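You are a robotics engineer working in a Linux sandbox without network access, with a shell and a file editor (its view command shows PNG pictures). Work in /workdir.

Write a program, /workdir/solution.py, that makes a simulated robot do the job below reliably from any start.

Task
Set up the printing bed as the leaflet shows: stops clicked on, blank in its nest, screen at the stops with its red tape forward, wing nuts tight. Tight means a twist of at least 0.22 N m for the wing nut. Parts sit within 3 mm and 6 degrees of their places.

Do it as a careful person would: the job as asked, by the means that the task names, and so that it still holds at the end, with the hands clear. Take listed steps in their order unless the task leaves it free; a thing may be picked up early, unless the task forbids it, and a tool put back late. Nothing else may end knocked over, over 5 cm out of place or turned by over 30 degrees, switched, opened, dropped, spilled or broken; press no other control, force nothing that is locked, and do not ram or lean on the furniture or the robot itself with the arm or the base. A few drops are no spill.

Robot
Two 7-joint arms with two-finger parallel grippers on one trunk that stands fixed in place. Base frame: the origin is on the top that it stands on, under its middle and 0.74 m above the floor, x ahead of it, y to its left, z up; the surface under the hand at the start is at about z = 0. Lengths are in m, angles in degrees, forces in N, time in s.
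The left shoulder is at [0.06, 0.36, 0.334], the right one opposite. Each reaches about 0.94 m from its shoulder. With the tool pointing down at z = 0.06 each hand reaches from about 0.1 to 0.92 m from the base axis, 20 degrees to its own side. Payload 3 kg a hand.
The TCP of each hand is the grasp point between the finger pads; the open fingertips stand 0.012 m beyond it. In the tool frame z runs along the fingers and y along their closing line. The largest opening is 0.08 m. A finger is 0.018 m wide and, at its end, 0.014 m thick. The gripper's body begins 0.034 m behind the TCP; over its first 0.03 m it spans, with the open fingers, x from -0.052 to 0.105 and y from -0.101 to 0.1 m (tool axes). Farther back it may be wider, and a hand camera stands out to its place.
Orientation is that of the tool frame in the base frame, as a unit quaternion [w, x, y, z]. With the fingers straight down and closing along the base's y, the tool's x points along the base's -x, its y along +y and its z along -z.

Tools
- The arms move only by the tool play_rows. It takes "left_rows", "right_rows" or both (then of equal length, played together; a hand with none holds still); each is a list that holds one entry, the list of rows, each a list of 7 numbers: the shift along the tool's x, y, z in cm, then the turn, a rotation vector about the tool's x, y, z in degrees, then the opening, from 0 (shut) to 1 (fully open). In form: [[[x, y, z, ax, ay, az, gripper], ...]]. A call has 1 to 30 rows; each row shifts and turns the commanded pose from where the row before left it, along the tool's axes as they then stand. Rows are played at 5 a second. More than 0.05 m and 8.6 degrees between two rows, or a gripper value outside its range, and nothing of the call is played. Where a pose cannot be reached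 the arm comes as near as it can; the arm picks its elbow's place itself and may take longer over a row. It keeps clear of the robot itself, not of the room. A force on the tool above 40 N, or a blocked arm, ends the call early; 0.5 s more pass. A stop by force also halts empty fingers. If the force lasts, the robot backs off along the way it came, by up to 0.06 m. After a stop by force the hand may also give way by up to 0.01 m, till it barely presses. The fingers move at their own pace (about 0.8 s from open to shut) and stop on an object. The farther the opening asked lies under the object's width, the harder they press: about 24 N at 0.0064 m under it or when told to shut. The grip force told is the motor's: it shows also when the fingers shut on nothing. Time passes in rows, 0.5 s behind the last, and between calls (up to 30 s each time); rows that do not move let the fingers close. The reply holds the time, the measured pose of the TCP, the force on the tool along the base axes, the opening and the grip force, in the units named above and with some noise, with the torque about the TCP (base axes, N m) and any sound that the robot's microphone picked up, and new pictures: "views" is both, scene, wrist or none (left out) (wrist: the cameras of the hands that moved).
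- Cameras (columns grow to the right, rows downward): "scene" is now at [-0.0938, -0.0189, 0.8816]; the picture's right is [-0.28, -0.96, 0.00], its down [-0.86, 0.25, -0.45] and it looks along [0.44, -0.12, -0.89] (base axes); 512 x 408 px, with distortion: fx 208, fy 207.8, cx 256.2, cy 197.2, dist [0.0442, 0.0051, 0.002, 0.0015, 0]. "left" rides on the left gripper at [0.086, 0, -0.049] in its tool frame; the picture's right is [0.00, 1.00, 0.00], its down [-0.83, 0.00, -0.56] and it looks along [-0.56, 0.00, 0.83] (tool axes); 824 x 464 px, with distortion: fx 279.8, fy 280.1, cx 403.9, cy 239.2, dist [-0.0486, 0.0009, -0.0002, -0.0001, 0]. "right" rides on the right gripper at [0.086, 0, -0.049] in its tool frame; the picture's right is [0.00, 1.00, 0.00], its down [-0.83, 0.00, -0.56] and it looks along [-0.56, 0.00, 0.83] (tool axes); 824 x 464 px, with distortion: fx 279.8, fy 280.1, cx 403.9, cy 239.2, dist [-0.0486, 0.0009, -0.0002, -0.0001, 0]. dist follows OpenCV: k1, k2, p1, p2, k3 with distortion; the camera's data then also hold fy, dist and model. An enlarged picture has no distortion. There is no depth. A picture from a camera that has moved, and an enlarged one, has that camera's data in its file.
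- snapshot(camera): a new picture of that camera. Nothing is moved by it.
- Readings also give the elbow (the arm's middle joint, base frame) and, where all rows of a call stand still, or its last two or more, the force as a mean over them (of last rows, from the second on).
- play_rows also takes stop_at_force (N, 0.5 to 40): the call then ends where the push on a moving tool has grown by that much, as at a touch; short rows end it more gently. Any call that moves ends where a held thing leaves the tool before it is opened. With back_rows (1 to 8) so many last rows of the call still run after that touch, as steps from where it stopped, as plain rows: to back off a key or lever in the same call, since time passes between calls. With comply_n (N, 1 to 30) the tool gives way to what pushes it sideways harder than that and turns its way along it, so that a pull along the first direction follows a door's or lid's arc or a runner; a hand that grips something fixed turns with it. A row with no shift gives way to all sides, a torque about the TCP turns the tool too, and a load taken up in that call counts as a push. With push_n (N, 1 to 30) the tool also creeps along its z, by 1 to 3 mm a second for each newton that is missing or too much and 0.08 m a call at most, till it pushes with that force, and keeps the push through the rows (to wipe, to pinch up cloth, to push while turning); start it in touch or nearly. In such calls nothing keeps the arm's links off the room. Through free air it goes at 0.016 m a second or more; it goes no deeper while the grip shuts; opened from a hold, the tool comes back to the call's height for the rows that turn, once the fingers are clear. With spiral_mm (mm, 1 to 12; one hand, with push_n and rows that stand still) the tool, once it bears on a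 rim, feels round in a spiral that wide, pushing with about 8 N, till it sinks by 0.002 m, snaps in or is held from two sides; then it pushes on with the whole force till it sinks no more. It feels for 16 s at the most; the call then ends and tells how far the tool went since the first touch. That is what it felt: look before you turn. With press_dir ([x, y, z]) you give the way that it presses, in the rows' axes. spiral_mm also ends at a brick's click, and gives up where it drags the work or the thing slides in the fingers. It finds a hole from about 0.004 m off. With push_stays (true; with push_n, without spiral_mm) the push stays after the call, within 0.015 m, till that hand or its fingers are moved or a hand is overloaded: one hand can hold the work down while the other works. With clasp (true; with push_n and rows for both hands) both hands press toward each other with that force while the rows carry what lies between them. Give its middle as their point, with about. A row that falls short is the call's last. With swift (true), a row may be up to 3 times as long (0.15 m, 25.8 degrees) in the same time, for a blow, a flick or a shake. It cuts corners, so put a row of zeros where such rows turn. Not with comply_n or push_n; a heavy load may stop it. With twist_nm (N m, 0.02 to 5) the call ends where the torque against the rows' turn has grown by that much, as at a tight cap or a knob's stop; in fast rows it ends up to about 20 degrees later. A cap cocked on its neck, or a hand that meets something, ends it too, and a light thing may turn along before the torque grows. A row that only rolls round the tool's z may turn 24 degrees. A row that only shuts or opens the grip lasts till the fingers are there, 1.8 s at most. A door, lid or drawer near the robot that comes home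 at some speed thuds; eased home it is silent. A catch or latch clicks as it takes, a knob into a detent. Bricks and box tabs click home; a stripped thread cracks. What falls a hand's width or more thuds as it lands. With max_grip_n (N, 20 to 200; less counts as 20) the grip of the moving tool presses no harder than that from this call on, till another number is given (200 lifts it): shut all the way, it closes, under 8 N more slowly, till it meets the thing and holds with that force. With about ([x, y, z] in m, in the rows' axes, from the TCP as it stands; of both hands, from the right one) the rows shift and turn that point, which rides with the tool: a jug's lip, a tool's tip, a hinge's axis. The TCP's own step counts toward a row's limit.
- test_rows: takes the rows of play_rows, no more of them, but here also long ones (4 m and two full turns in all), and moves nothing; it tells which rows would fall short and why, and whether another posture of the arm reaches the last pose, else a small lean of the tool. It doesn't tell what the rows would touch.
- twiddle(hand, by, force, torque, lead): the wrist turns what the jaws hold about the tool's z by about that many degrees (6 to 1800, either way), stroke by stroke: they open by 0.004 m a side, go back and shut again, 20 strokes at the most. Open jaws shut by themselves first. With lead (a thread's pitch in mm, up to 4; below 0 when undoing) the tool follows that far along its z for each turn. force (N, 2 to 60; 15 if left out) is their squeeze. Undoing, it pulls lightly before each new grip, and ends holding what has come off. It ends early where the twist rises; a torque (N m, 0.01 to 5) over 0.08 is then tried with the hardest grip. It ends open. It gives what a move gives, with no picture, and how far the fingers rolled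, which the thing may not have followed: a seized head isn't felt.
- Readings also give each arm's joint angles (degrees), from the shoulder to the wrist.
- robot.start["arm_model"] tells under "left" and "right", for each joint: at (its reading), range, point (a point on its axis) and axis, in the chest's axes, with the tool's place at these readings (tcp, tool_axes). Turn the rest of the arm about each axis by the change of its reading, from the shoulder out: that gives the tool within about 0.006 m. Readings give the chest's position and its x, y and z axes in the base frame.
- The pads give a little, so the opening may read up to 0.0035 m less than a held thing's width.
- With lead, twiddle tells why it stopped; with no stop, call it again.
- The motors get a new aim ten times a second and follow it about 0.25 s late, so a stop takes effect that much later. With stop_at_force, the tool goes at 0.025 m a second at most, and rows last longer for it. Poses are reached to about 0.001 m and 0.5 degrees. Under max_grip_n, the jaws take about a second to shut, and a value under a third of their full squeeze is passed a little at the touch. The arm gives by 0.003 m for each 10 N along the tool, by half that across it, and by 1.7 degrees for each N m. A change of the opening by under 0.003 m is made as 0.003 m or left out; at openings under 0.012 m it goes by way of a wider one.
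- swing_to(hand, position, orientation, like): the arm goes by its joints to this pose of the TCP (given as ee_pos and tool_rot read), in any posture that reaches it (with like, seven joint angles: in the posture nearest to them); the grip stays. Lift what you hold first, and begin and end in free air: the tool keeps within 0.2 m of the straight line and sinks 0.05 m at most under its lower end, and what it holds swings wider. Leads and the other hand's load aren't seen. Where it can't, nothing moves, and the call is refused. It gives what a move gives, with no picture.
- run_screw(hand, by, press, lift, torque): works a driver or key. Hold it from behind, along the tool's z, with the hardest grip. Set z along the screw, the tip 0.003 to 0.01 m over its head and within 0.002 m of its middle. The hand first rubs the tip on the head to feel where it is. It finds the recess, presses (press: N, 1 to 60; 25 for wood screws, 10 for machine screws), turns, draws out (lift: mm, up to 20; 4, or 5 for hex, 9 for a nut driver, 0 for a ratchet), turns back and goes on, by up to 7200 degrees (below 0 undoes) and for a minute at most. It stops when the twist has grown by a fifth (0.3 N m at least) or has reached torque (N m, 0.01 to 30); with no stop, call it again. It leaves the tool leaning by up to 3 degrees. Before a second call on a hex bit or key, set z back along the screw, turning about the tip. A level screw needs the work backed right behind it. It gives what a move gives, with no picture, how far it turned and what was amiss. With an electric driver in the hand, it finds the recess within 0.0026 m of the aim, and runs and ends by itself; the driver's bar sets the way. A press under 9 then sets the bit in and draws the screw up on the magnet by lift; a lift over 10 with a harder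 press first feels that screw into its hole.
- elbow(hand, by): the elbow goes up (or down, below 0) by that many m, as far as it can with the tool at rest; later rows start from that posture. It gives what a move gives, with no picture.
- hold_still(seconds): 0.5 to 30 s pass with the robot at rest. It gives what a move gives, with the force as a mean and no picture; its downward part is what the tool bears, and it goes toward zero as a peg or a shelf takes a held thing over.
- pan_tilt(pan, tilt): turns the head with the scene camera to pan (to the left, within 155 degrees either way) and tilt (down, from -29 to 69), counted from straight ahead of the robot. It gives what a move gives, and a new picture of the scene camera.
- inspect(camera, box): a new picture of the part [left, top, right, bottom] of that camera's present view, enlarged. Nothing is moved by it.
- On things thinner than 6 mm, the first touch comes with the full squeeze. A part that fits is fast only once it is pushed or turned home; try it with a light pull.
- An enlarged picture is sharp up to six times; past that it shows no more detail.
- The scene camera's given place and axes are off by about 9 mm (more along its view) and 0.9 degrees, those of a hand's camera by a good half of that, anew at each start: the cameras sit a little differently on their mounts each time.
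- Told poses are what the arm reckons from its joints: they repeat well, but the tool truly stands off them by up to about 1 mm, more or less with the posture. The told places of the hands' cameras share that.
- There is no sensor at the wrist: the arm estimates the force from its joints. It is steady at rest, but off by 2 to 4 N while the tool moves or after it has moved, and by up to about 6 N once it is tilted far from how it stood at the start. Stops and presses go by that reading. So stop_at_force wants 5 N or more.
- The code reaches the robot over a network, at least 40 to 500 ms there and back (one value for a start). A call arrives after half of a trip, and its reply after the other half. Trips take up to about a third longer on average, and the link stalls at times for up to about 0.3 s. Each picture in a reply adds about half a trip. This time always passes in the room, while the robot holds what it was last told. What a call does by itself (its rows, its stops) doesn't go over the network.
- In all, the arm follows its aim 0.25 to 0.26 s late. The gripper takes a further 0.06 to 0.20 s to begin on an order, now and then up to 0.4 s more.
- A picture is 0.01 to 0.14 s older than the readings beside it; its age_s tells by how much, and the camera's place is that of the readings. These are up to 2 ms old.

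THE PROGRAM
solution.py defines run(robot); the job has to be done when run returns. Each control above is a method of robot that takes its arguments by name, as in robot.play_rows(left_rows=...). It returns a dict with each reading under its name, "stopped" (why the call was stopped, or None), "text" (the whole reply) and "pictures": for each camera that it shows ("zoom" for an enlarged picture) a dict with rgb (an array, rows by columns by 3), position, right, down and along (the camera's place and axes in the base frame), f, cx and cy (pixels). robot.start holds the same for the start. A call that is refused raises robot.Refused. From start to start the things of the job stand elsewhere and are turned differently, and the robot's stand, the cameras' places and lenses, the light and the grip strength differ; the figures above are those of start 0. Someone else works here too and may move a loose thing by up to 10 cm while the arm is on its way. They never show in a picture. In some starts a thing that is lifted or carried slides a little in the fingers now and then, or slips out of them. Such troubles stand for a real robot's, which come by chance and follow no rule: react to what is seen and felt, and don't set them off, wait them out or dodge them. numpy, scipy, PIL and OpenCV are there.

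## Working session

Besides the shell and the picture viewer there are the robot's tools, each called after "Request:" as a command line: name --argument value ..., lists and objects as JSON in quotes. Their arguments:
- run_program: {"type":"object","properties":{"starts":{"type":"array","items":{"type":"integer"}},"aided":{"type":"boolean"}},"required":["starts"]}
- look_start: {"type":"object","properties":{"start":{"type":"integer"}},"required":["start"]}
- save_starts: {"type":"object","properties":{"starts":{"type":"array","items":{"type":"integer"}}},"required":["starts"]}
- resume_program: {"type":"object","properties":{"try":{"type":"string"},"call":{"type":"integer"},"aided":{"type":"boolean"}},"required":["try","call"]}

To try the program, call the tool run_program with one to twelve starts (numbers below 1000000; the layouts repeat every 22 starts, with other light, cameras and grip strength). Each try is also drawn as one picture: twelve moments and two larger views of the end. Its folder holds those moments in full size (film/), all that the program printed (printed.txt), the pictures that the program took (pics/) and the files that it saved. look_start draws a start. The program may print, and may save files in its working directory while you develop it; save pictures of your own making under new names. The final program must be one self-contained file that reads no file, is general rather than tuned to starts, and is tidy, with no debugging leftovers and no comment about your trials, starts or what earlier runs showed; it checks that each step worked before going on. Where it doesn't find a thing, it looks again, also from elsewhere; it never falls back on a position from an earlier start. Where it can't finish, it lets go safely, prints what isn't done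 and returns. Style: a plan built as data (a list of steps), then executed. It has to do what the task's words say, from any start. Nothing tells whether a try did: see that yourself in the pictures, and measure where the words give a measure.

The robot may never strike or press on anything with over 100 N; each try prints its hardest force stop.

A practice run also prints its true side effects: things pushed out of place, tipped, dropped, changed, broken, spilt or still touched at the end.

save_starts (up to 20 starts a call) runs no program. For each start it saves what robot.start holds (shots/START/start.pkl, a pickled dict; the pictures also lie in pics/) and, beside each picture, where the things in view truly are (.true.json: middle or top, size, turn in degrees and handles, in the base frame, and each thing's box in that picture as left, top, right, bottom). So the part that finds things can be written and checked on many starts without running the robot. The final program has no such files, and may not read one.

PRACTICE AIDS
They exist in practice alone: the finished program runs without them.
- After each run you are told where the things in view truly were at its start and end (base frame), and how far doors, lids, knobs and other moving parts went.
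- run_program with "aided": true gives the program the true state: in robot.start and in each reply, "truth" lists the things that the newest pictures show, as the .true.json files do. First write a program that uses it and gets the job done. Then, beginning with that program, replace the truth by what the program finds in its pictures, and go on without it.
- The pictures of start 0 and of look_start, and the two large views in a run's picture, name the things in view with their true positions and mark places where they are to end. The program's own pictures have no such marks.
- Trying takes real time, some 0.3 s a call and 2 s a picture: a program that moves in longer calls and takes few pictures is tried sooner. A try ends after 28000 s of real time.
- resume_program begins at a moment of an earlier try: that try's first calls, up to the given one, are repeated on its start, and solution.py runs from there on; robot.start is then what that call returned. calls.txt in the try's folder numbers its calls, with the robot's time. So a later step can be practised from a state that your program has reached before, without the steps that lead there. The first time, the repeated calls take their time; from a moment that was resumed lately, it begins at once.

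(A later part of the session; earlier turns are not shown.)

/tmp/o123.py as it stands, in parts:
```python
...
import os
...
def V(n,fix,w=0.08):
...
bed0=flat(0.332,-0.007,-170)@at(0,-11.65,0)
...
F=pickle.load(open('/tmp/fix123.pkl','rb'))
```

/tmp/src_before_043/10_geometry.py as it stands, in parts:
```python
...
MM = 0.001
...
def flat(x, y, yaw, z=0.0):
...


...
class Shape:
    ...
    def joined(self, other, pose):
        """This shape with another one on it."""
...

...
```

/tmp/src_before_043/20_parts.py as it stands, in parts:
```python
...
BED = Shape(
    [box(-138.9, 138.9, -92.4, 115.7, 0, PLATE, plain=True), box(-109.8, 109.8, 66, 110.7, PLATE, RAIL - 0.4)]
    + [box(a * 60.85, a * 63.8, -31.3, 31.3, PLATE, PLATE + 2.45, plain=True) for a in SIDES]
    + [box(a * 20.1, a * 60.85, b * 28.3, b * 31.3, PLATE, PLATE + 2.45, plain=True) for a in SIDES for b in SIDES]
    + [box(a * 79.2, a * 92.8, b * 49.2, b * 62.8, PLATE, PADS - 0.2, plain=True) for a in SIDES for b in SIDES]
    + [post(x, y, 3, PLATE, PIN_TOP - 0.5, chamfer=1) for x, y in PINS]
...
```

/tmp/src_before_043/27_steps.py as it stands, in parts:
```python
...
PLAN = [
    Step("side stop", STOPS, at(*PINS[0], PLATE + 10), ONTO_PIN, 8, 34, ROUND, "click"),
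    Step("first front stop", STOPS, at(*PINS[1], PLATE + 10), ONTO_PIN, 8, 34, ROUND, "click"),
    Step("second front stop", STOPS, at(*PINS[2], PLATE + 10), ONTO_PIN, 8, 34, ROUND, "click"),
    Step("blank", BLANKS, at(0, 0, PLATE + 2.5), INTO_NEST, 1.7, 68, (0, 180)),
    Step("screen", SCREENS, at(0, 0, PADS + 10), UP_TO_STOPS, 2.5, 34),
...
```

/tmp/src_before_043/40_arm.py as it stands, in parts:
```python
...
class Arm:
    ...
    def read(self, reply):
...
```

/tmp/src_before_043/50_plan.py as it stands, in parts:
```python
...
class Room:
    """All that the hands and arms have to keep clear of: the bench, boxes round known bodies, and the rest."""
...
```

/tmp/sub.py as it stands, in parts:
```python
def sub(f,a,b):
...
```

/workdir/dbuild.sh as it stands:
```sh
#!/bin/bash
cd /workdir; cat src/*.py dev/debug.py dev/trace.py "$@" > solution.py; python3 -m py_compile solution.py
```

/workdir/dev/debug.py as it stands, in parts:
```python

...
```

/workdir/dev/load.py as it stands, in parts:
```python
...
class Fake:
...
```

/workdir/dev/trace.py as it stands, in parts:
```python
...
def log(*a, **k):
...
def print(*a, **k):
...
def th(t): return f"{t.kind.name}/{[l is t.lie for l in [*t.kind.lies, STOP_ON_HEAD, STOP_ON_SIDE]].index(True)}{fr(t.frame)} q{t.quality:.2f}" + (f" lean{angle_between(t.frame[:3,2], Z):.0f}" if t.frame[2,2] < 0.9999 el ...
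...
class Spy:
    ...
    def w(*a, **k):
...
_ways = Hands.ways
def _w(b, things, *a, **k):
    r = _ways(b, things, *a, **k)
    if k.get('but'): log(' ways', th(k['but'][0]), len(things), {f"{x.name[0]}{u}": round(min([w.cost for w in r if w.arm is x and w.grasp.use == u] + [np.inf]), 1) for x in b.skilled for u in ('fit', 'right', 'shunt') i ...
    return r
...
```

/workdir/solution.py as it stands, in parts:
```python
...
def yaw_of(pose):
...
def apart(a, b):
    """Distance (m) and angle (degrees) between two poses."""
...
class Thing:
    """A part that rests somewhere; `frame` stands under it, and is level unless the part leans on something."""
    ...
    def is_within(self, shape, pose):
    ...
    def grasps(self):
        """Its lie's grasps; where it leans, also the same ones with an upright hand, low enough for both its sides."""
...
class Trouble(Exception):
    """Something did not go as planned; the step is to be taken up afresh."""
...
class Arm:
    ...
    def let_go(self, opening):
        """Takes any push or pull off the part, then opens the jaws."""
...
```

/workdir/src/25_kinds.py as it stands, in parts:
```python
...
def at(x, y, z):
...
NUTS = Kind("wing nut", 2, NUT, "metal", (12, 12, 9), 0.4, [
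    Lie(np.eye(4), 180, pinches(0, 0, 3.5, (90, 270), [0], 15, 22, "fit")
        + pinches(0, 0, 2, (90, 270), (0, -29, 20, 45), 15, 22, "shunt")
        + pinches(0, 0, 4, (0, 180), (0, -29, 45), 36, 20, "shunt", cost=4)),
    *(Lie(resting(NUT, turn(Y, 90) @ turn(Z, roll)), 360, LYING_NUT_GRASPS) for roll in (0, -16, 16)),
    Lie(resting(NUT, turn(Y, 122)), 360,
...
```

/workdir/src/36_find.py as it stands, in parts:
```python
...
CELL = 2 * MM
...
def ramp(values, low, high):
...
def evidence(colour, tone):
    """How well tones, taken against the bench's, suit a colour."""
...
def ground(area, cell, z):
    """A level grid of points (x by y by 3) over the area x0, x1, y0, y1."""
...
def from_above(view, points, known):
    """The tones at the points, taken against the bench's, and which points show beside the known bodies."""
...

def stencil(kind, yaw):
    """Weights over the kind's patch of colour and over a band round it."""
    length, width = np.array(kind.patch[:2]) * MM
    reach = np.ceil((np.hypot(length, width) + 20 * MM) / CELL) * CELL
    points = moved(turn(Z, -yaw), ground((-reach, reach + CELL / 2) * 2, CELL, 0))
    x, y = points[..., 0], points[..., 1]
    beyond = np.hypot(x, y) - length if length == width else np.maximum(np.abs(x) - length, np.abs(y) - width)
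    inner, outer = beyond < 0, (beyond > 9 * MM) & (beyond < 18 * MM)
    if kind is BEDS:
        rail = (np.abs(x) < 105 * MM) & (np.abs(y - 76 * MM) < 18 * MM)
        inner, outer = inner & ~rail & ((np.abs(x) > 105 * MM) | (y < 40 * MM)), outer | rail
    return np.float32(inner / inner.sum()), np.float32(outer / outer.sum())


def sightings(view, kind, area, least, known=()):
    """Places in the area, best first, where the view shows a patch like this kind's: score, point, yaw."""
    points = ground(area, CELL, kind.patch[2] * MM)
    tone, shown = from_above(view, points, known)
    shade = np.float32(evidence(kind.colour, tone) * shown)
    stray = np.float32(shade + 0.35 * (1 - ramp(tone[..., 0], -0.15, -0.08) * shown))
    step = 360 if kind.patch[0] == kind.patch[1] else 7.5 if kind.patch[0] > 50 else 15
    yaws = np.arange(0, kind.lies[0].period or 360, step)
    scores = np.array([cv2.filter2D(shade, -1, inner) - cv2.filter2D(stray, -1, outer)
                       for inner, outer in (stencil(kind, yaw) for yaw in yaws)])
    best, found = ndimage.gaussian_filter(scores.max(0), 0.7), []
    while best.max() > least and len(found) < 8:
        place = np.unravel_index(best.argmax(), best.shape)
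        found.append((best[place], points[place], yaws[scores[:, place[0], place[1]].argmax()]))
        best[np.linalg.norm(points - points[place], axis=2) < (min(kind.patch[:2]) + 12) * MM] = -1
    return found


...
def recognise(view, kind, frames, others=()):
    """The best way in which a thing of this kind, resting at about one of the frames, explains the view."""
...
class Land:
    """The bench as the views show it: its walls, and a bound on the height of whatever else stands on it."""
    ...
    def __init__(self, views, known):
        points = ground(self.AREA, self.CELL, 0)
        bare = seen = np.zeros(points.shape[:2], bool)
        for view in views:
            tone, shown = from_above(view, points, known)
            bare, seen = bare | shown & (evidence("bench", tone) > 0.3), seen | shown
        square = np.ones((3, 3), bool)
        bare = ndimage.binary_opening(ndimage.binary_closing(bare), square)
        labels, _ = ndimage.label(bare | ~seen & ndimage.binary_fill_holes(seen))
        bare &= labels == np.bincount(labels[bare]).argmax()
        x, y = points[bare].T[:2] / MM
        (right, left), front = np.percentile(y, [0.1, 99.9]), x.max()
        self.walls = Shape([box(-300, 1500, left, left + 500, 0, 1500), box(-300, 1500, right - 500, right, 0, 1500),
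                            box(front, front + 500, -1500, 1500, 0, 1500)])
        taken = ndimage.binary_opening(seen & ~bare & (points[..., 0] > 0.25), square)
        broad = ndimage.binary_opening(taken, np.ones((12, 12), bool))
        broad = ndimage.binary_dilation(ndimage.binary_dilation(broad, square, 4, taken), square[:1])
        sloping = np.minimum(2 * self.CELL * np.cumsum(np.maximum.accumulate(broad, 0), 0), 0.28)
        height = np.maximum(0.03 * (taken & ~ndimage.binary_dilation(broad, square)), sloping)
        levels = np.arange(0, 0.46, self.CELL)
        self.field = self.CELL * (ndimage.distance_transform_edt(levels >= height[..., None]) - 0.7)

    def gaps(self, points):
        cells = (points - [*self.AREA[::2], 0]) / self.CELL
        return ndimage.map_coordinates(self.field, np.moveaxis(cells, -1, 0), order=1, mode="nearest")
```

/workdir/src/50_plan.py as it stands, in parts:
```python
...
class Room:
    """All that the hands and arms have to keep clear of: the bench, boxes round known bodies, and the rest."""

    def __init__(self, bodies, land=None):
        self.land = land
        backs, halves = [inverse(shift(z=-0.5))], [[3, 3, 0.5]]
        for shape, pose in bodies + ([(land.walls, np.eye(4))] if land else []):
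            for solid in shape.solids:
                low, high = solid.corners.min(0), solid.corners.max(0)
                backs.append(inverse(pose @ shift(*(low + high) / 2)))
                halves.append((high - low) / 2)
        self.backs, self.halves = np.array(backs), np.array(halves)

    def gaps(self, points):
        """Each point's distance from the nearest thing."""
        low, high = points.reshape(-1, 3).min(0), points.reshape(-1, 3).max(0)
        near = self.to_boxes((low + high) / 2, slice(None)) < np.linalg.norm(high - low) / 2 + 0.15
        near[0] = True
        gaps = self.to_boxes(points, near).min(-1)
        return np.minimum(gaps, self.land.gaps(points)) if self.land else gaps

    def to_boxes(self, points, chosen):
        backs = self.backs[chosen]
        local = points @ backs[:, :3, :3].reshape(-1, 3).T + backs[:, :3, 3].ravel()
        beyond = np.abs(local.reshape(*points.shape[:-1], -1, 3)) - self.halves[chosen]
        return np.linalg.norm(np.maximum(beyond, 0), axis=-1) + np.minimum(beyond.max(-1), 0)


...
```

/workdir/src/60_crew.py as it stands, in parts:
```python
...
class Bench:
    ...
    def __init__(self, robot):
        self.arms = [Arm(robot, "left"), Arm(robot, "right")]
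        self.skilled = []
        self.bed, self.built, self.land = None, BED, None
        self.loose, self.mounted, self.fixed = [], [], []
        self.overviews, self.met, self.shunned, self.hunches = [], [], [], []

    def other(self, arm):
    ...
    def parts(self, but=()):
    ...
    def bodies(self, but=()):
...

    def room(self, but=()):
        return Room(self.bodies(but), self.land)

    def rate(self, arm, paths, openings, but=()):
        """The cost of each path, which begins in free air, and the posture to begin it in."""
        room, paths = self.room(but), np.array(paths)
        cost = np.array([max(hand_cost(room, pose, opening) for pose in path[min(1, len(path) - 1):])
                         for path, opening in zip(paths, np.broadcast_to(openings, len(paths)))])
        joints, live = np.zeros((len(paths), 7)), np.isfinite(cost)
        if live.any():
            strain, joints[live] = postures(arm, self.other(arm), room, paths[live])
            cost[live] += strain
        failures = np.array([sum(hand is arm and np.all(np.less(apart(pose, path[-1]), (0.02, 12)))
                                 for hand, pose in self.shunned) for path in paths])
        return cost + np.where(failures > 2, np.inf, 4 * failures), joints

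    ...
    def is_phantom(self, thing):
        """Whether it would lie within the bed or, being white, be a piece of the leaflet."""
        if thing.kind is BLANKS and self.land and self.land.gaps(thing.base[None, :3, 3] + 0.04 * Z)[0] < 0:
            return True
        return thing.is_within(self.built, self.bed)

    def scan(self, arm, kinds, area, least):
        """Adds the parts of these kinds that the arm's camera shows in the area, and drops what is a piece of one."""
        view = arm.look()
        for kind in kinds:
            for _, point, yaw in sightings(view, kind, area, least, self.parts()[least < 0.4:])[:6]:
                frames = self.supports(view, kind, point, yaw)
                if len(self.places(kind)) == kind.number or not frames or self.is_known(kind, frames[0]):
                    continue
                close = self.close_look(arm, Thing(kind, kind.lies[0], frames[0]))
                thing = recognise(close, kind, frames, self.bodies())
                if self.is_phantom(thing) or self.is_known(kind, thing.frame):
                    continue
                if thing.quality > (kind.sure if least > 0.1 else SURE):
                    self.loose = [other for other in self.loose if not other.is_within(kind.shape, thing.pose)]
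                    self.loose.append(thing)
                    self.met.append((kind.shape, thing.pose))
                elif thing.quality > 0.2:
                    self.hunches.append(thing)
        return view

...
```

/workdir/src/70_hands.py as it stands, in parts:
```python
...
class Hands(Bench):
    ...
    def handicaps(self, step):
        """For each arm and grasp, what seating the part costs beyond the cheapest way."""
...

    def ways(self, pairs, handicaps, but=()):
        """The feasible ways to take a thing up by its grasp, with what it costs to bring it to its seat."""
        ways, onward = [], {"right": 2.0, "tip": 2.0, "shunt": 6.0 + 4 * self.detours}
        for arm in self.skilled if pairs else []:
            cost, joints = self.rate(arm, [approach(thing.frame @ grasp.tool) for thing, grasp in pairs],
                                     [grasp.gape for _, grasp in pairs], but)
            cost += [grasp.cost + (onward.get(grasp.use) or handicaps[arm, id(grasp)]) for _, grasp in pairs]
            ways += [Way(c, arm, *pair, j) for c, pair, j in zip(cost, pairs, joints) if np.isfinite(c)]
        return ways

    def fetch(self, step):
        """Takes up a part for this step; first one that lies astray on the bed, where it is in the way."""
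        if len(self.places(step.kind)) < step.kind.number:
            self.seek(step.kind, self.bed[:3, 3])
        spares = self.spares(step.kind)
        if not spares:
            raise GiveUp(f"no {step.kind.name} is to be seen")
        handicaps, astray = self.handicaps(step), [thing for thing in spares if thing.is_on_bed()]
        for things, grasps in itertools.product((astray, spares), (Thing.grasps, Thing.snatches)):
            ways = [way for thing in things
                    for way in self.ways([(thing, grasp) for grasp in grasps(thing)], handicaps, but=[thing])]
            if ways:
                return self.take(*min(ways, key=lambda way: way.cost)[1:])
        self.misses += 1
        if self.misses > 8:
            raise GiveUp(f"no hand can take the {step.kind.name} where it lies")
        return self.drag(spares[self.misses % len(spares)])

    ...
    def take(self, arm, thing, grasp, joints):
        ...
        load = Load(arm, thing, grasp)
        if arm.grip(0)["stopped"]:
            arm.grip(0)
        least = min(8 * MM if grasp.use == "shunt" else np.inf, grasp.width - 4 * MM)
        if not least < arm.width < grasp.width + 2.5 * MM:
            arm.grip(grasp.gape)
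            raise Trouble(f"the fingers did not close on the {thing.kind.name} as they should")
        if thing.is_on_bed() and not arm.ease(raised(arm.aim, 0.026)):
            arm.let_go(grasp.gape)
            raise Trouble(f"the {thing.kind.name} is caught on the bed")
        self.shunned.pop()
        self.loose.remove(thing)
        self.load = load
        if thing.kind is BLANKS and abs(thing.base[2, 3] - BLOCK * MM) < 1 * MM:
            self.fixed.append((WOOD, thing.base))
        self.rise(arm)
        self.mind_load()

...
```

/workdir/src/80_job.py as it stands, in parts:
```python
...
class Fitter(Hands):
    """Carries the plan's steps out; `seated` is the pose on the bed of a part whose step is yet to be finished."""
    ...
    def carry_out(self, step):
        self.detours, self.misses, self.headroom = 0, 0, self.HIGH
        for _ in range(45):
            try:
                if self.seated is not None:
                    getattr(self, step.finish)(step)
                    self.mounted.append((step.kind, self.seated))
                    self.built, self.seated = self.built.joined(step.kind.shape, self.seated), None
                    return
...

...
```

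View /tmp/m.png

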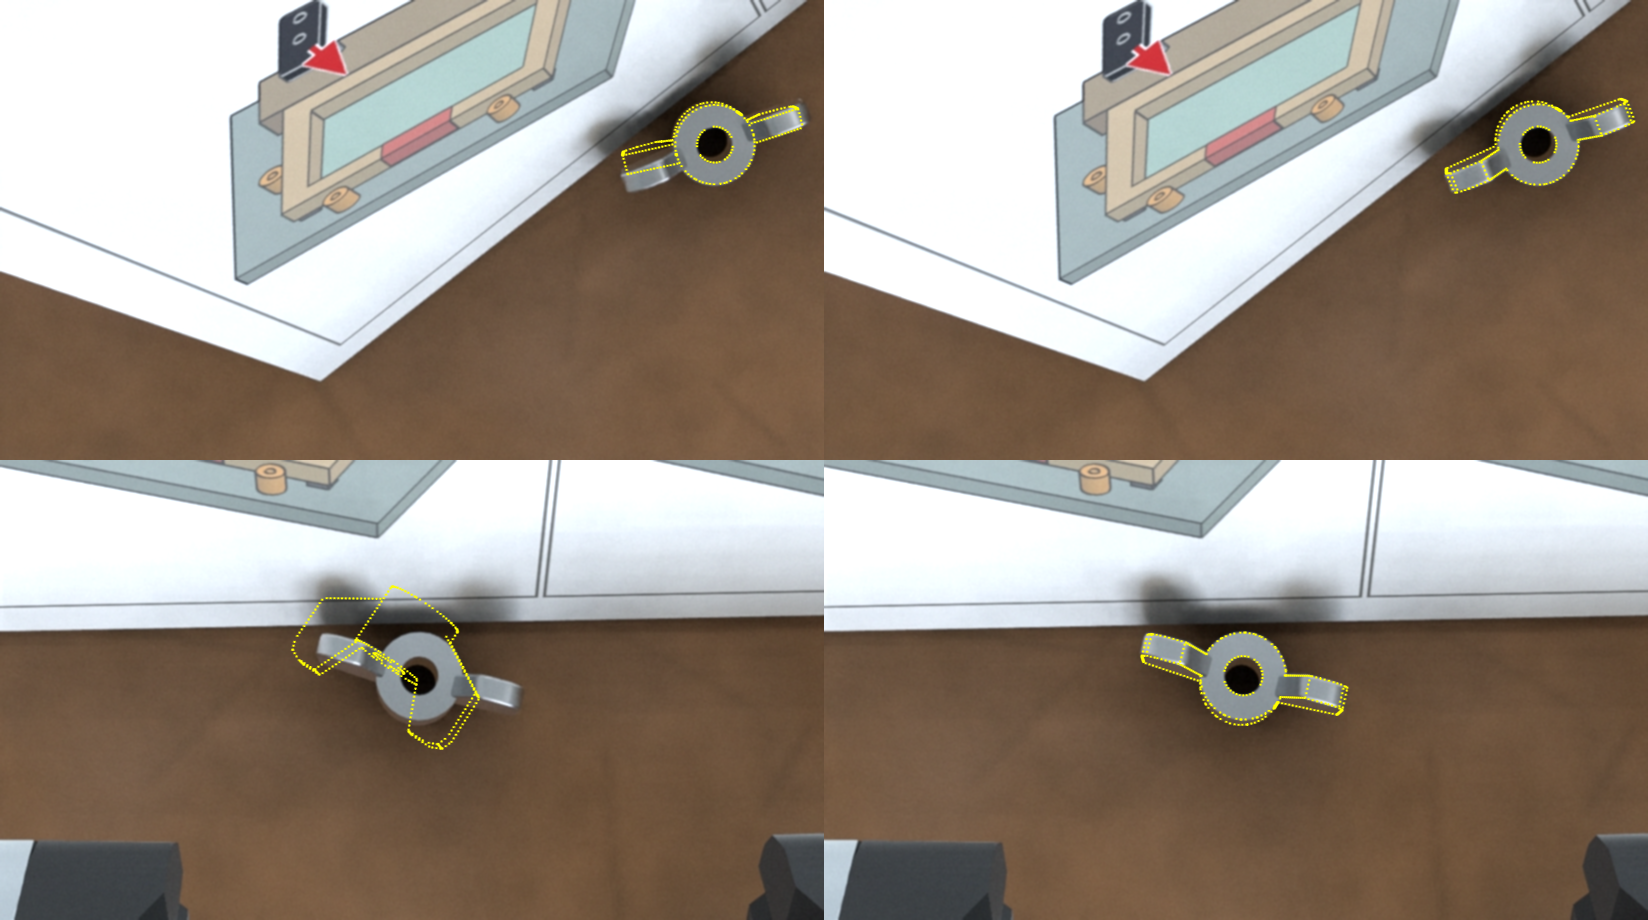

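```bash
cd /workdir && grep -c "caught on the bed" runs/*/printed.txt | grep -v ":0"; echo; grep -c "no hand reaches" runs/*/printed.txt | grep -v ":0"; echo; python3 - <<'E'
import json
for t in json.load(open('/workdir/shots/13/pics/000_scene.true.json'))['things']: print(t['name'],t['centre'],t.get('size'),t.get('yaw'))
E
ls runs | tail -30
```

```text
runs/048_start123/printed.txt:18

runs/030_start5/printed.txt:1
runs/035_start45/printed.txt:1
runs/039_start66/printed.txt:3
runs/048_start123/printed.txt:2

printing bed [0.332, -0.007, 0.037] [0.28, 0.21, 0.074] -170.0
sign blank [0.193, 0.215, 0.015] [0.12, 0.055, 0.005] -69.0
printing screen [0.481, -0.33, 0.01] [0.19, 0.13, 0.02] 95.0
clamp strap [0.401, 0.302, 0.005] [0.024, 0.06, 0.01] 26.0
clamp strap [0.346, 0.209, 0.005] [0.024, 0.06, 0.01] -174.0
register stop [0.435, 0.171, 0.01] [0.018, 0.018, 0.02] -62.0
register stop [0.481, 0.251, 0.01] [0.018, 0.018, 0.02] 167.0
register stop [0.255, 0.369, 0.01] [0.018, 0.018, 0.02] 149.0
wing nut [0.21, -0.219, 0.008] [0.036, 0.015, 0.021] 30.0
wing nut [0.221, -0.292, 0.008] [0.036, 0.015, 0.021] 95.0
printing leaflet [0.644, 0.046, 0.133] [0.42, 0.193, 0.265] -82.0
reflective tape roll [0.7, -0.38, 0.013] [0.076, 0.076, 0.025] -180.0
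reflective tape roll [0.62, -0.45, 0.013] [0.076, 0.076, 0.025] -180.0
reflective tape roll [0.72, -0.5, 0.013] [0.076, 0.076, 0.025] -180.0
042_start97
042_start98
043_start104
043_start105
043_start106
043_start107
043_start108
043_start109
043_start110
043_start111
043_start112
043_start113
043_start114
043_start115
044_start111
045_start111
046_start108
047_start108
048_start116
048_start117
048_start118
048_start119
048_start120
048_start121
048_start122
048_start123
048_start124
048_start125
048_start132
048_start137
```

```bash
cd /workdir && cp -r src src_048 && cat /tmp/sub.py && cat > /tmp/e1.py <<'E'
exec(open('/tmp/sub.py').read())
f='/workdir/src/36_find.py'
sub(f,'''def stencil(kind, yaw):''','''def charted(views, points, known):
    """Which of the points show as bare bench in any of the views, and which show at all."""
    bare = seen = np.zeros(points.shape[:2], bool)
    for view in views:
        tone, shown = from_above(view, points, known)
        bare, seen = bare | shown & (evidence("bench", tone) > 0.3), seen | shown
    return bare, seen


def stencil(kind, yaw):''')
sub(f,'''def sightings(view, kind, area, least, known=()):
    """Places in the area, best first, where the view shows a patch like this kind's: score, point, yaw."""
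    points = ground(area, CELL, kind.patch[2] * MM)
    tone, shown = from_above(view, points, known)
    shade = np.float32(evidence(kind.colour, tone) * shown)
    stray = np.float32(shade + 0.35 * (1 - ramp(tone[..., 0], -0.15, -0.08) * shown))
''','''def sightings(view, kind, area, least, known=(), land=None):
    """Places in the area, best first, where the view shows a patch like this kind's: score, point, yaw.

    Given the land, it disregards whatever else stands there.
    """
    points = ground(area, CELL, kind.patch[2] * MM)
    tone, shown = from_above(view, points, known)
    heeded = land.is_clear(points) if land else True
    shade = np.float32(evidence(kind.colour, tone) * shown * heeded)
    stray = np.float32(shade + 0.35 * heeded * (1 - ramp(tone[..., 0], -0.15, -0.08) * shown))
''')
sub(f,'''        points = ground(self.AREA, self.CELL, 0)
        bare = seen = np.zeros(points.shape[:2], bool)
        for view in views:
            tone, shown = from_above(view, points, known)
            bare, seen = bare | shown & (evidence("bench", tone) > 0.3), seen | shown
''','''        self.views, self.known = views, known
        points = ground(self.AREA, self.CELL, 0)
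        bare, seen = charted(views, points, known)
''')
sub(f,'''    def gaps(self, points):
        cells =''','''    def is_clear(self, points):
        bare, seen = charted(self.views, points, self.known)
        return bare | ~seen

    def gaps(self, points):
        cells =''')
E
python3 /tmp/e1.py && cat > /tmp/t2.py <<'E'
exec(open('/tmp/o123.py').read())
ov=[V(49,F['left']),V(62,F['left']),V(67,F['right'])]
land=Land(ov,[(BED,bed0)])
bed=flat(0.333,-0.009,-171)@at(0,-11.65,0)
built=BED
for s in PLAN[:8]: built=built.joined(s.kind.shape,s.seat)
area=(0.0,0.72,bed[1,3]-0.66,bed[1,3]+0.62)
for f in sorted(glob.glob(R+'*.png')):
    n,h=os.path.basename(f)[:-4].split('_'); n=int(n)
    if not 607<n<820 or h=='zoom': continue
    v=V(n,F[h]); t0=time.time()
    print(n,h,[(round(float(s),2),*(p[:2]*1000).round().astype(int).tolist()) for s,p,y in sightings(v,NUTS,area,0.07,[(built,bed)],land)][:5],round(time.time()-t0,2))
E
python3 /tmp/t2.py
```

```text
def sub(f,a,b):
    f='/workdir/'+f; s=open(f).read(); assert s.count(a)==1,(f,a,s.count(a))
    open(f,'w').write(s.replace(a,b))
def between(f,a,z,b):
    f='/workdir/'+f; s=open(f).read(); assert s.count(a)==1,(f,a,s.count(a)); i=s.index(a); j=s.index(z,i) if z else len(s)
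    open(f,'w').write(s[:i]+b+s[j:])
0.002 [46, 37, 28, 20, 11, 3, -7, -7, -7, -7]
0.01 [46, 37, 28, 20, 11, 3, -7, -7, -7, -7]
0.03 [50, 41, 33, 26, 20, 11, 3, -7, -7, -7]
662 1 [(0.55, 214, 223), (0.53, 586, -163), (0.5, 316, 121), (0.49, 294, 167), (0.45, 580, -135), (0.44, 576, -101), (0.41, 618, -171), (0.39, 668, 271)]
662 0 [(0.67, 252, -67), (0.58, 386, -45), (0.55, 214, 223), (0.53, 586, -163), (0.49, 394, -87), (0.49, 294, 167), (0.48, 210, -127), (0.47, 314, 73)]
672 1 [(0.61, 598, -331), (0.6, 474, -199), (0.57, 0, -605), (0.53, 572, -251), (0.52, 38, 23), (0.5, 640, -185), (0.44, 42, -9), (0.41, 584, -165)]
672 0 [(0.69, 282, -79), (0.69, 410, -51), (0.68, 286, -115), (0.64, 420, -87), (0.61, 598, -331), (0.6, 474, -199), (0.57, 0, -605), (0.53, 572, -251)]
679 1 [(0.62, 0, 103), (0.59, 586, -445), (0.59, 642, -481), (0.54, 0, 73), (0.45, 618, -479), (0.44, 596, -467), (0.43, 580, -163), (0.43, 24, 27)]
679 0 [(0.73, 284, -75), (0.7, 416, -51), (0.62, 0, 103), (0.61, 278, -43), (0.59, 586, -445), (0.59, 642, -481), (0.58, 412, -15), (0.54, 0, 73)]
688 1 [(0.56, 576, 359), (0.5, 488, 83), (0.47, 600, -49), (0.45, 686, 337), (0.44, 530, 235), (0.39, 696, 257), (0.37, 78, 427), (0.37, 98, -423)]
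688 0 [(0.72, 278, -105), (0.71, 422, -121), (0.71, 286, -143), (0.65, 408, -81), (0.56, 576, 359), (0.51, 476, 83), (0.47, 600, -49), (0.45, 686, 337)]
699 1 [(0.69, 486, 109), (0.65, 364, 231), (0.64, 402, 247), (0.44, 532, 233), (0.43, 586, -167), (0.38, 578, -79), (0.36, 582, -103), (0.31, 576, -55)]
699 0 [(0.65, 364, 231), (0.64, 402, 247), (0.62, 488, 109), (0.44, 532, 233), (0.43, 586, -167), (0.42, 454, 81), (0.38, 578, -79), (0.36, 582, -103)]
719 1 [(0.59, 634, 433), (0.55, 0, 587), (0.54, 42, -17), (0.53, 586, -163), (0.52, 640, -493), (0.48, 616, -485), (0.48, 712, -191), (0.47, 666, -453)]
719 0 [(0.7, 282, -75), (0.69, 288, -111), (0.66, 418, -89), (0.62, 410, -47), (0.59, 634, 433), (0.55, 0, 587), (0.54, 42, -17), (0.53, 586, -163)]
752 1 [(0.61, 52, 495), (0.55, 182, 363), (0.54, 92, 111), (0.47, 46, -11), (0.43, 586, 249), (0.42, 530, 237), (0.34, 0, -53), (0.34, 544, 131)]
752 0 [(0.74, 406, -77), (0.72, 280, -143), (0.72, 272, -103), (0.69, 416, -117), (0.61, 52, 495), (0.55, 182, 363), (0.54, 92, 111), (0.47, 46, -11)]
762 1 [(0.56, 576, 359), (0.51, 488, 83), (0.47, 600, -49), (0.45, 686, 337), (0.44, 530, 235), (0.39, 696, 257), (0.37, 98, -425), (0.37, 78, 427)]
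762 0 [(0.74, 286, -143), (0.71, 420, -119), (0.71, 410, -81), (0.65, 280, -105), (0.56, 576, 359), (0.5, 476, 83), (0.47, 600, -49), (0.45, 686, 337)]
813 1 [(0.57, 586, -163), (0.47, 476, 267), (0.47, 418, 351), (0.46, 400, 137), (0.44, 294, 135), (0.4, 574, -55), (0.39, 582, -139), (0.39, 718, 395)]
813 0 [(0.65, 368, -89), (0.57, 372, -135), (0.57, 586, -163), (0.55, 186, -33), (0.47, 476, 267), (0.47, 418, 351), (0.45, 192, -73), (0.44, 294, 135)]Traceback (most recent call last):
  File "/tmp/e1.py", line 3, in <module>
    sub(f,'''def stencil(kind, yaw):''','''def charted(views, points, known):
    ~~~^^^^^^^^^^^^^^^^^^^^^^^^^^^^^^^^^^^^^^^^^^^^^^^^^^^^^^^^^^^^^^^^^^^^^^
        """Which of the points show as bare bench in any of the views, and which show at all."""
        ^^^^^^^^^^^^^^^^^^^^^^^^^^^^^^^^^^^^^^^^^^^^^^^^^^^^^^^^^^^^^^^^^^^^^^^^^^^^^^^^^^^^^^^^
    ...<6 lines>...
    
    
    def stencil(kind, yaw):''')
    ^^^^^^^^^^^^^^^^^^^^^^^^^^^
  File "<string>", line 2, in sub
FileNotFoundError: [Errno 2] No such file or directory: '/workdir//workdir/src/36_find.py'
```

```bash
cd /workdir && sed -i "s#f='/workdir/src/36_find.py'#f='src/36_find.py'#" /tmp/e1.py && python3 /tmp/e1.py; cat > /tmp/t2.py <<'E'
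exec(open('/tmp/o123.py').read())
ov=[V(49,F['left']),V(62,F['left']),V(67,F['right'])]
land=Land(ov,[(BED,bed0)])
bed=flat(0.333,-0.009,-171)@at(0,-11.65,0)
built=BED
for s in PLAN[:8]: built=built.joined(s.kind.shape,s.seat)
area=(0.0,0.72,bed[1,3]-0.66,bed[1,3]+0.62)
for f in sorted(glob.glob(R+'*.png')):
    n,h=os.path.basename(f)[:-4].split('_'); n=int(n)
    if not 607<n<820 or h=='zoom': continue
    v=V(n,F[h]); t0=time.time()
    print(n,h,[(round(float(s),2),*(p[:2]*1000).round().astype(int).tolist()) for s,p,y in sightings(v,NUTS,area,0.07,[(built,bed)],land)][:5],round(time.time()-t0,2))
E
python3 /tmp/t2.py
```

```text
629 left [(0.89, 666, -69), (0.65, 718, -169), (0.54, 632, 273), (0.52, 642, 343), (0.48, 652, 43)] 0.19
662 right [(0.89, 666, -69), (0.88, 666, -135), (0.72, 520, 155), (0.61, 542, 259), (0.59, 666, 275)] 0.19
672 left [(0.95, 666, -69), (0.62, 640, -185), (0.61, 522, 151), (0.61, 598, -331), (0.6, 474, -199)] 0.2
679 right [(0.93, 666, -135), (0.66, 0, 73), (0.62, 0, 103), (0.58, 26, 263), (0.58, 52, 257)] 0.2
688 left [(0.61, 522, 151), (0.56, 576, 359), (0.51, 22, -265), (0.51, 66, -261), (0.51, 528, 63)] 0.21
693 right [] 0.15
699 right [(0.89, 666, -69), (0.88, 666, -135), (0.69, 486, 109), (0.67, 364, 231), (0.65, 404, 249)] 0.2
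708 left [(0.89, 666, -69), (0.88, 666, -135), (0.62, 718, -169), (0.58, 694, -171), (0.58, 580, -315)] 0.2
719 right [(0.64, 666, -455), (0.61, 522, 155), (0.59, 634, 433), (0.55, 718, 209), (0.55, 0, 587)] 0.22
731 left [(0.69, 210, 621), (0.63, 126, -43), (0.63, 522, 153), (0.62, 122, -305), (0.6, 162, 621)] 0.22
743 right [(0.93, 666, -135), (0.67, 0, 77), (0.58, 52, 257), (0.57, 26, 261), (0.54, 90, 441)] 0.3
752 right [(0.61, 52, 495), (0.56, 522, 153), (0.55, 182, 363), (0.54, 92, 111), (0.52, 0, -57)] 0.22
762 left [(0.61, 522, 151), (0.56, 576, 359), (0.51, 488, 83), (0.51, 526, 67), (0.5, 64, -261)] 0.2
789 left [(0.67, 446, -415), (0.61, 664, -73), (0.59, 610, -181), (0.54, 426, -373), (0.5, 422, -349)] 0.21
794 right [(0.65, 666, -455), (0.63, 522, 155), (0.57, 470, 271), (0.56, 498, 221), (0.55, 718, 209)] 0.2
801 left [(0.6, 522, 153), (0.51, 66, -261), (0.5, 28, -265), (0.46, 104, -293), (0.45, 622, 15)] 0.21
806 right [(0.93, 666, -135), (0.64, 0, 95), (0.58, 26, 263), (0.55, 52, 259), (0.55, 90, 441)] 0.2
813 right [(0.57, 522, 155), (0.57, 558, 261), (0.49, 652, -31), (0.48, 652, 43), (0.47, 418, 351)] 0.23
```

```bash
cd /workdir && cat > /tmp/e2.py <<'E'
exec(open('/tmp/sub.py').read())
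f='src/36_find.py'
sub(f,'''def stencil(kind, yaw):''','''def largest_piece(mask):
    labels, _ = ndimage.label(mask)
    return mask & (labels == np.bincount(labels[mask], minlength=1).argmax())


def stencil(kind, yaw):''')
sub(f,'''        labels, _ = ndimage.label(bare | ~seen & ndimage.binary_fill_holes(seen))
        bare &= labels == np.bincount(labels[bare]).argmax()
''','''        labels, _ = ndimage.label(bare | ~seen & ndimage.binary_fill_holes(seen))
        bare &= labels == np.bincount(labels[bare]).argmax()
''')
sub(f,'''        return bare | ~seen
''','''        return largest_piece(bare | ~seen)
''')
E
python3 /tmp/e2.py; python3 /tmp/t2.py; cat > /tmp/t4.py <<'E'
exec(open('/tmp/o123.py').read())
ov=[V(49,F['left']),V(62,F['left']),V(67,F['right'])]
land=Land(ov,[(BED,bed0)])
pts=ground((0.0,0.72,bed0[1,3]-0.66,bed0[1,3]+0.62),CELL,0.009)
b,s=charted(ov,pts,[(BED,bed0)])
c=land.is_clear(pts)
im=np.dstack([b*255,c*255,s*128]).astype(np.uint8)[::-1,::-1]
cv2.imwrite('/tmp/m.png',cv2.resize(im,None,fx=2,fy=2,interpolation=0))
E
python3 /tmp/t4.py
```

```text
629 left [(0.65, 718, -169), (0.54, 632, 273), (0.52, 642, 343), (0.42, 574, 273), (0.38, 660, 441)] 0.23
662 right [(0.72, 520, 155), (0.61, 542, 259), (0.6, 658, -175), (0.59, 666, 275), (0.5, 316, 121)] 0.22
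672 left [(0.62, 640, -185), (0.61, 522, 151), (0.61, 598, -331), (0.6, 474, -199), (0.57, 586, 265)] 0.21
679 right [(0.66, 0, 73), (0.62, 0, 103), (0.58, 26, 263), (0.58, 52, 257), (0.55, 84, 449)] 0.22
688 left [(0.61, 522, 151), (0.56, 576, 359), (0.51, 22, -265), (0.51, 66, -261), (0.51, 528, 63)] 0.22
693 right [] 0.16
699 right [(0.69, 486, 109), (0.67, 364, 231), (0.65, 404, 249), (0.57, 718, 249), (0.55, 692, 89)] 0.23
708 left [(0.62, 718, -169), (0.6, 690, -171), (0.58, 580, -315), (0.57, 652, -171), (0.56, 438, -231)] 0.22
719 right [(0.64, 666, -455), (0.61, 522, 155), (0.59, 634, 433), (0.55, 718, 209), (0.55, 0, 587)] 0.23
731 left [(0.69, 210, 621), (0.63, 126, -43), (0.63, 522, 153), (0.62, 122, -305), (0.6, 162, 621)] 0.23
743 right [(0.67, 0, 77), (0.58, 52, 257), (0.57, 26, 261), (0.54, 90, 441), (0.43, 596, -349)] 0.24
752 right [(0.61, 52, 495), (0.56, 522, 153), (0.55, 182, 363), (0.54, 92, 111), (0.52, 0, -57)] 0.23
762 left [(0.61, 522, 151), (0.56, 576, 359), (0.51, 488, 83), (0.51, 526, 67), (0.5, 64, -261)] 0.21
789 left [(0.67, 446, -415), (0.62, 612, -181), (0.54, 426, -373), (0.5, 422, -349), (0.48, 718, -223)] 0.2
794 right [(0.65, 666, -455), (0.63, 522, 155), (0.57, 470, 271), (0.56, 498, 221), (0.55, 718, 209)] 0.22
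801 left [(0.6, 522, 153), (0.51, 66, -261), (0.5, 28, -265), (0.46, 104, -293), (0.45, 42, 33)] 0.23
806 right [(0.64, 0, 95), (0.58, 26, 263), (0.55, 52, 259), (0.55, 90, 441), (0.54, 0, 71)] 0.24
813 right [(0.57, 522, 155), (0.57, 558, 261), (0.47, 418, 351), (0.46, 400, 137), (0.44, 294, 135)] 0.22
```

View /tmp/m.png

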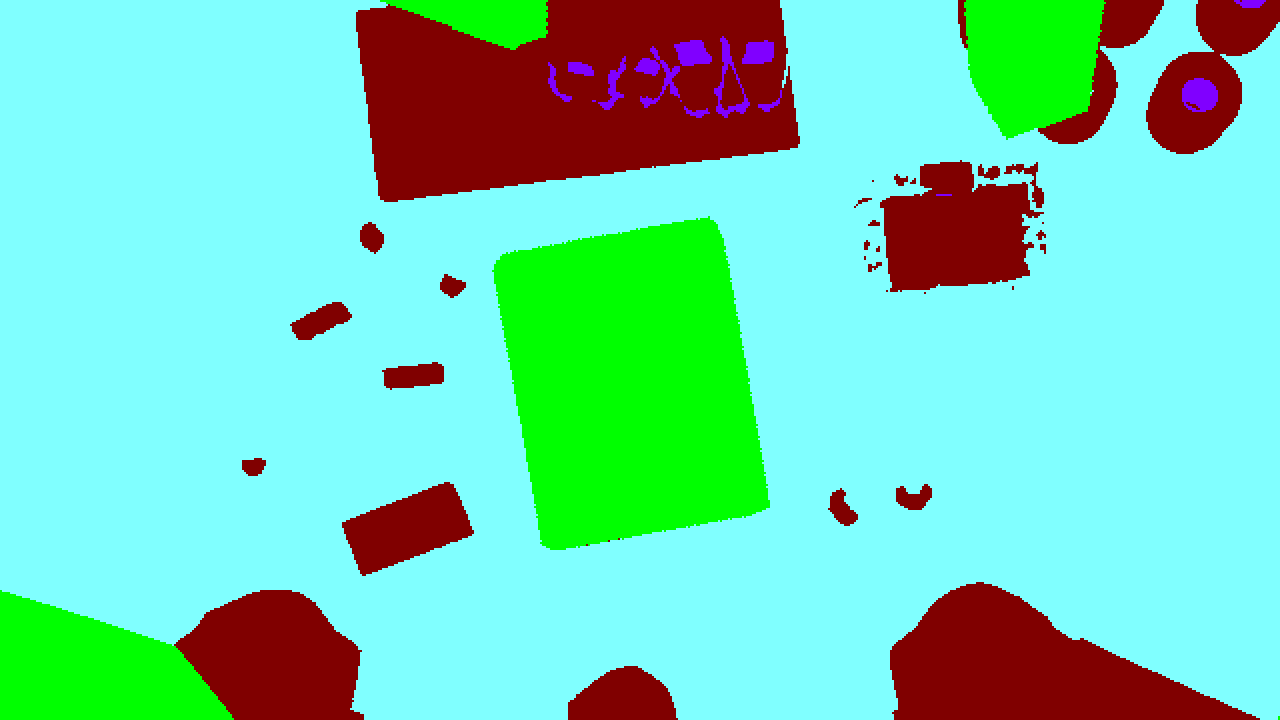

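```bash
cd /workdir && for f in runs/0[34]*/printed.txt; do n=$(grep -c "fingers met\|did not close" $f); [ $n -gt 0 ] && echo $f $n $(grep -c "not done" $f) $(grep "fingers met\|did not close" $f | cut -d: -f1 | sort | uniq -c | tr '\n' ' '); done
```

```text
runs/030_start16/printed.txt 1 0 1 second wing nut
runs/030_start19/printed.txt 1 0 1 second wing nut
runs/030_start21/printed.txt 1 0 1 second wing nut
runs/030_start8/printed.txt 2 0 2 second wing nut
runs/033_start9/printed.txt 1 1 1 second wing nut
runs/036_start61/printed.txt 2 0 2 second wing nut
runs/042_start96/printed.txt 1 0 1 blank
runs/048_start123/printed.txt 2 1 2 second wing nut
```

```bash
cd /workdir && cat > /tmp/e3.py <<'E'
exec(open('/tmp/sub.py').read())
f='src/36_find.py'
sub(f,'''def largest_piece(mask):
    labels, _ = ndimage.label(mask)
    return mask & (labels == np.bincount(labels[mask], minlength=1).argmax())


''','')
sub(f,'''    def is_clear(self, points):
        bare, seen = charted(self.views, points, self.known)
        return largest_piece(bare | ~seen)
''','''    def is_clear(self, points):
        """Which points of a level grid lie beside all that stands on the bench."""
        bare, seen = charted(self.views, points, self.known)
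        labels, _ = ndimage.label(bare | ~seen)
        return labels == np.bincount(labels[labels > 0], minlength=1).argmax()
''')
f='src/50_plan.py'
sub(f,'''    """All that the hands and arms have to keep clear of: the bench, boxes round known bodies, and the rest."""

    def __init__(self, bodies, land=None):
        self.land = land
''','''    """All that the hands and arms have to keep clear of: the bench, boxes round known bodies, and the rest.

    The land's bounds are wide, and `slack` is taken off them.
    """

    def __init__(self, bodies, land=None, slack=0.0):
        self.land, self.slack = land, slack
''')
sub(f,'''self.land.gaps(points)) if''','''self.land.gaps(points) + self.slack) if''')
f='src/60_crew.py'
sub(f,'''        self.overviews, self.met, self.shunned, self.hunches = [], [], [], []
''','''        self.overviews, self.met, self.shunned, self.hunches, self.snags = [], [], [], [], []
''')
sub(f,'''    def room(self, but=()):
        return Room(self.bodies(but), self.land)

    def rate(self, arm, paths, openings, but=()):''','''    def room(self, but=(), slack=0.0):
        return Room(self.bodies(but), self.land, slack)

    def rate(self, arm, paths, openings, but=(), slack=0.0):''')
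sub(f,'''        room, paths = self.room(but), np.array(paths)''','''        room, paths = self.room(but, slack), np.array(paths)''')
sub(f,'''        """Whether it would lie within the bed or, being white, be a piece of the leaflet."""
''','''        """Whether it is a piece of the bed, for it lies within it or will not lift, or a white piece of the leaflet."""
''')
sub(f,'''        return thing.is_within(self.built, self.bed)
''','''        snags = sum(apart(snag, thing.pose)[0] < 0.025 for snag in self.snags)
        return snags > 1 or thing.is_within(self.built, self.bed)

    def leads(self, view, kind, area, least):
        """Points and yaws where the view hints at a part of this kind, first where the bench was clear."""
        fresh = sightings(view, kind, area, least, self.parts(), self.land)[:4] if self.land else []
        rest = [sighting for sighting in sightings(view, kind, area, least, self.parts()[least < 0.4:])[:6]
                if all(np.linalg.norm(sighting[1] - point) > 0.01 for _, point, _ in fresh)]
        return [(point, yaw) for _, point, yaw in fresh + rest]
''')
sub(f,'''            for _, point, yaw in sightings(view, kind, area, least, self.parts()[least < 0.4:])[:6]:
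''','''            for point, yaw in self.leads(view, kind, area, least):
''')
f='src/70_hands.py'
sub(f,'''    def ways(self, pairs, handicaps, but=()):''','''    def ways(self, pairs, handicaps, but=(), slack=0.0):''')
sub(f,'''[grasp.gape for _, grasp in pairs], but)''','''[grasp.gape for _, grasp in pairs], but, slack)''')
sub(f,'''        for things, grasps in itertools.product((astray, spares), (Thing.grasps, Thing.snatches)):
            ways = [way for thing in things
                    for way in self.ways([(thing, grasp) for grasp in grasps(thing)], handicaps, but=[thing])]
''','''        for slack, things, grasps in itertools.product((0, 3, 6, 9), (astray, spares), (Thing.grasps, Thing.snatches)):
            ways = [way for thing in things
                    for way in self.ways([(thing, grasp) for grasp in grasps(thing)], handicaps, [thing], slack * MM)]
''')
sub(f,'''            arm.let_go(grasp.gape)
            raise Trouble(f"the {thing.kind.name} is caught on the bed")''','''            arm.let_go(grasp.gape)
            self.snags.append(thing.pose)
            if self.is_phantom(thing):
                self.loose.remove(thing)
            raise Trouble(f"the {thing.kind.name} is caught on the bed")''')
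f='src/80_job.py'
sub(f,'''        self.detours, self.misses, self.headroom = 0, 0, self.HIGH
''','''        self.detours, self.misses, self.headroom, self.snags = 0, 0, self.HIGH, []
''')
f='dev/trace.py'
sub(f,'''def _w(b, things, *a, **k):
    r = _ways(b, things, *a, **k)
    if k.get('but'): log(' ways', th(k['but'][0]),''','''def _w(b, things, *a, **k):
    r = _ways(b, things, *a, **k)
    if len(a) > 1: log(' ways', a[2], th(a[1][0]),''')
E
python3 /tmp/e3.py && ./build.sh && awk 'length>120' solution.py; cat > /tmp/t3.py <<'E'
exec(open('/tmp/o123.py').read())
ov=[V(49,F['left']),V(62,F['left']),V(67,F['right'])]
land=Land(ov,[(BED,bed0)])
bed=flat(0.333,-0.009,-171)@at(0,-11.65,0)
built=BED
for s in PLAN[:8]: built=built.joined(s.kind.shape,s.seat)
b=Fitter(Fake(123%22)); b.skilled=list(b.arms); b.bed=bed; b.built=built; b.land=land
t=recognise(V(814,F['right']),NUTS,[flat(0.522,0.153,0)],[(built,bed)])
b.loose=[t]
h=b.handicaps(PLAN[8])
for sl in (0,3,6,9):
  for g in (Thing.grasps,Thing.snatches):
    t0=time.time(); w=b.ways([(t,x) for x in g(t)],h,[t],sl*MM); w.sort(key=lambda x:x.cost)
    print(sl,len(w),round(time.time()-t0,1), [(round(x.cost,1),x.arm.name,x.grasp.use,(t.frame@x.grasp.tool)[:3,3],round(yaw_of(t.frame@x.grasp.tool)),x.grasp.pitch) for x in w[:2]])
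E
python3 /tmp/t3.py
```

```text
0 0 0.2 []
0 2 3.0 [(np.float64(20.5), 'right', 'shunt', array([0.513, 0.152, 0.016]), -173, 52), (np.float64(25.2), 'left', 'shunt', array([0.513, 0.152, 0.016]), -173, 52)]
3 0 0.1 []
3 2 2.9 [(np.float64(20.4), 'right', 'shunt', array([0.513, 0.152, 0.016]), -173, 52), (np.float64(25.2), 'left', 'shunt', array([0.513, 0.152, 0.016]), -173, 52)]
6 0 0.1 []
6 6 3.0 [(np.float64(14.2), 'right', 'shunt', array([0.519, 0.153, 0.016]), -173, 52), (np.float64(16.4), 'right', 'shunt', array([0.517, 0.153, 0.016]), -173, 35)]
9 4 0.2 [(np.float64(13.6), 'right', 'shunt', array([0.524, 0.153, 0.019]), -8, -29), (np.float64(14.7), 'right', 'shunt', array([0.52 , 0.154, 0.019]), 172, 45)]
9 48 3.1 [(np.float64(8.9), 'right', 'shunt', array([0.524, 0.154, 0.016]), 7, -25), (np.float64(9.0), 'right', 'shunt', array([0.524, 0.153, 0.016]), -8, -25)]
```

```bash
cd /workdir && ./dbuild.sh
```

```text
(no output)
```

Request:
run_program --starts '[123]' --aided true

```text
start 123: the program ran to its end; ended at 1030 s after 826 calls; force stops 0; side effects: none; picture: runs/049_start123/film.png
truly, at the start (base frame, m): printing bed middle [0.332, -0.007, 0.037], turned -170.0 degrees; sign blank middle [0.193, 0.215, 0.015], turned -69.0 degrees; printing screen middle [0.481, -0.33, 0.01], turned 95.0 degrees; clamp strap middle [0.401, 0.302, 0.005], turned 26.0 degrees; clamp strap middle [0.346, 0.209, 0.005], turned -174.0 degrees; register stop middle [0.435, 0.171, 0.01], turned -62.0 degrees; register stop middle [0.481, 0.251, 0.01], turned 167.0 degrees; register stop middle [0.255, 0.369, 0.01], turned 149.0 degrees; wing nut middle [0.21, -0.219, 0.008], turned 30.0 degrees; wing nut middle [0.221, -0.292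, 0.008], turned 95.0 degrees; printing leaflet middle [0.644, 0.046, 0.133], turned -82.0 degrees; reflective tape roll middle [0.7, -0.38, 0.013], turned -180.0 degrees; reflective tape roll middle [0.62, -0.45, 0.013], turned -180.0 degrees
truly, at the end (base frame, m): printing bed middle [0.331, -0.008, 0.037], turned -170.0 degrees; printing screen middle [0.328, 0.003, 0.038], turned -170.0 degrees; clamp strap middle [0.283, -0.084, 0.053], turned -170.0 degrees; clamp strap middle [0.401, -0.062, 0.053], turned -170.0 degrees; register stop middle [0.432, 0.022, 0.031], turned -52.0 degrees; register stop middle [0.256, 0.067, 0.031], turned 176.0 degrees; register stop middle [0.375, 0.088, 0.031], turned 91.0 degrees; wing nut middle [0.283, -0.083, 0.068], turned 167.0 degrees; wing nut middle [0.401, -0.063, 0.068], turned -157.0 degrees
first front stop: the stop is not where it was
first wing nut: the wing nut lies otherwise than it seemed
END real 1487
```

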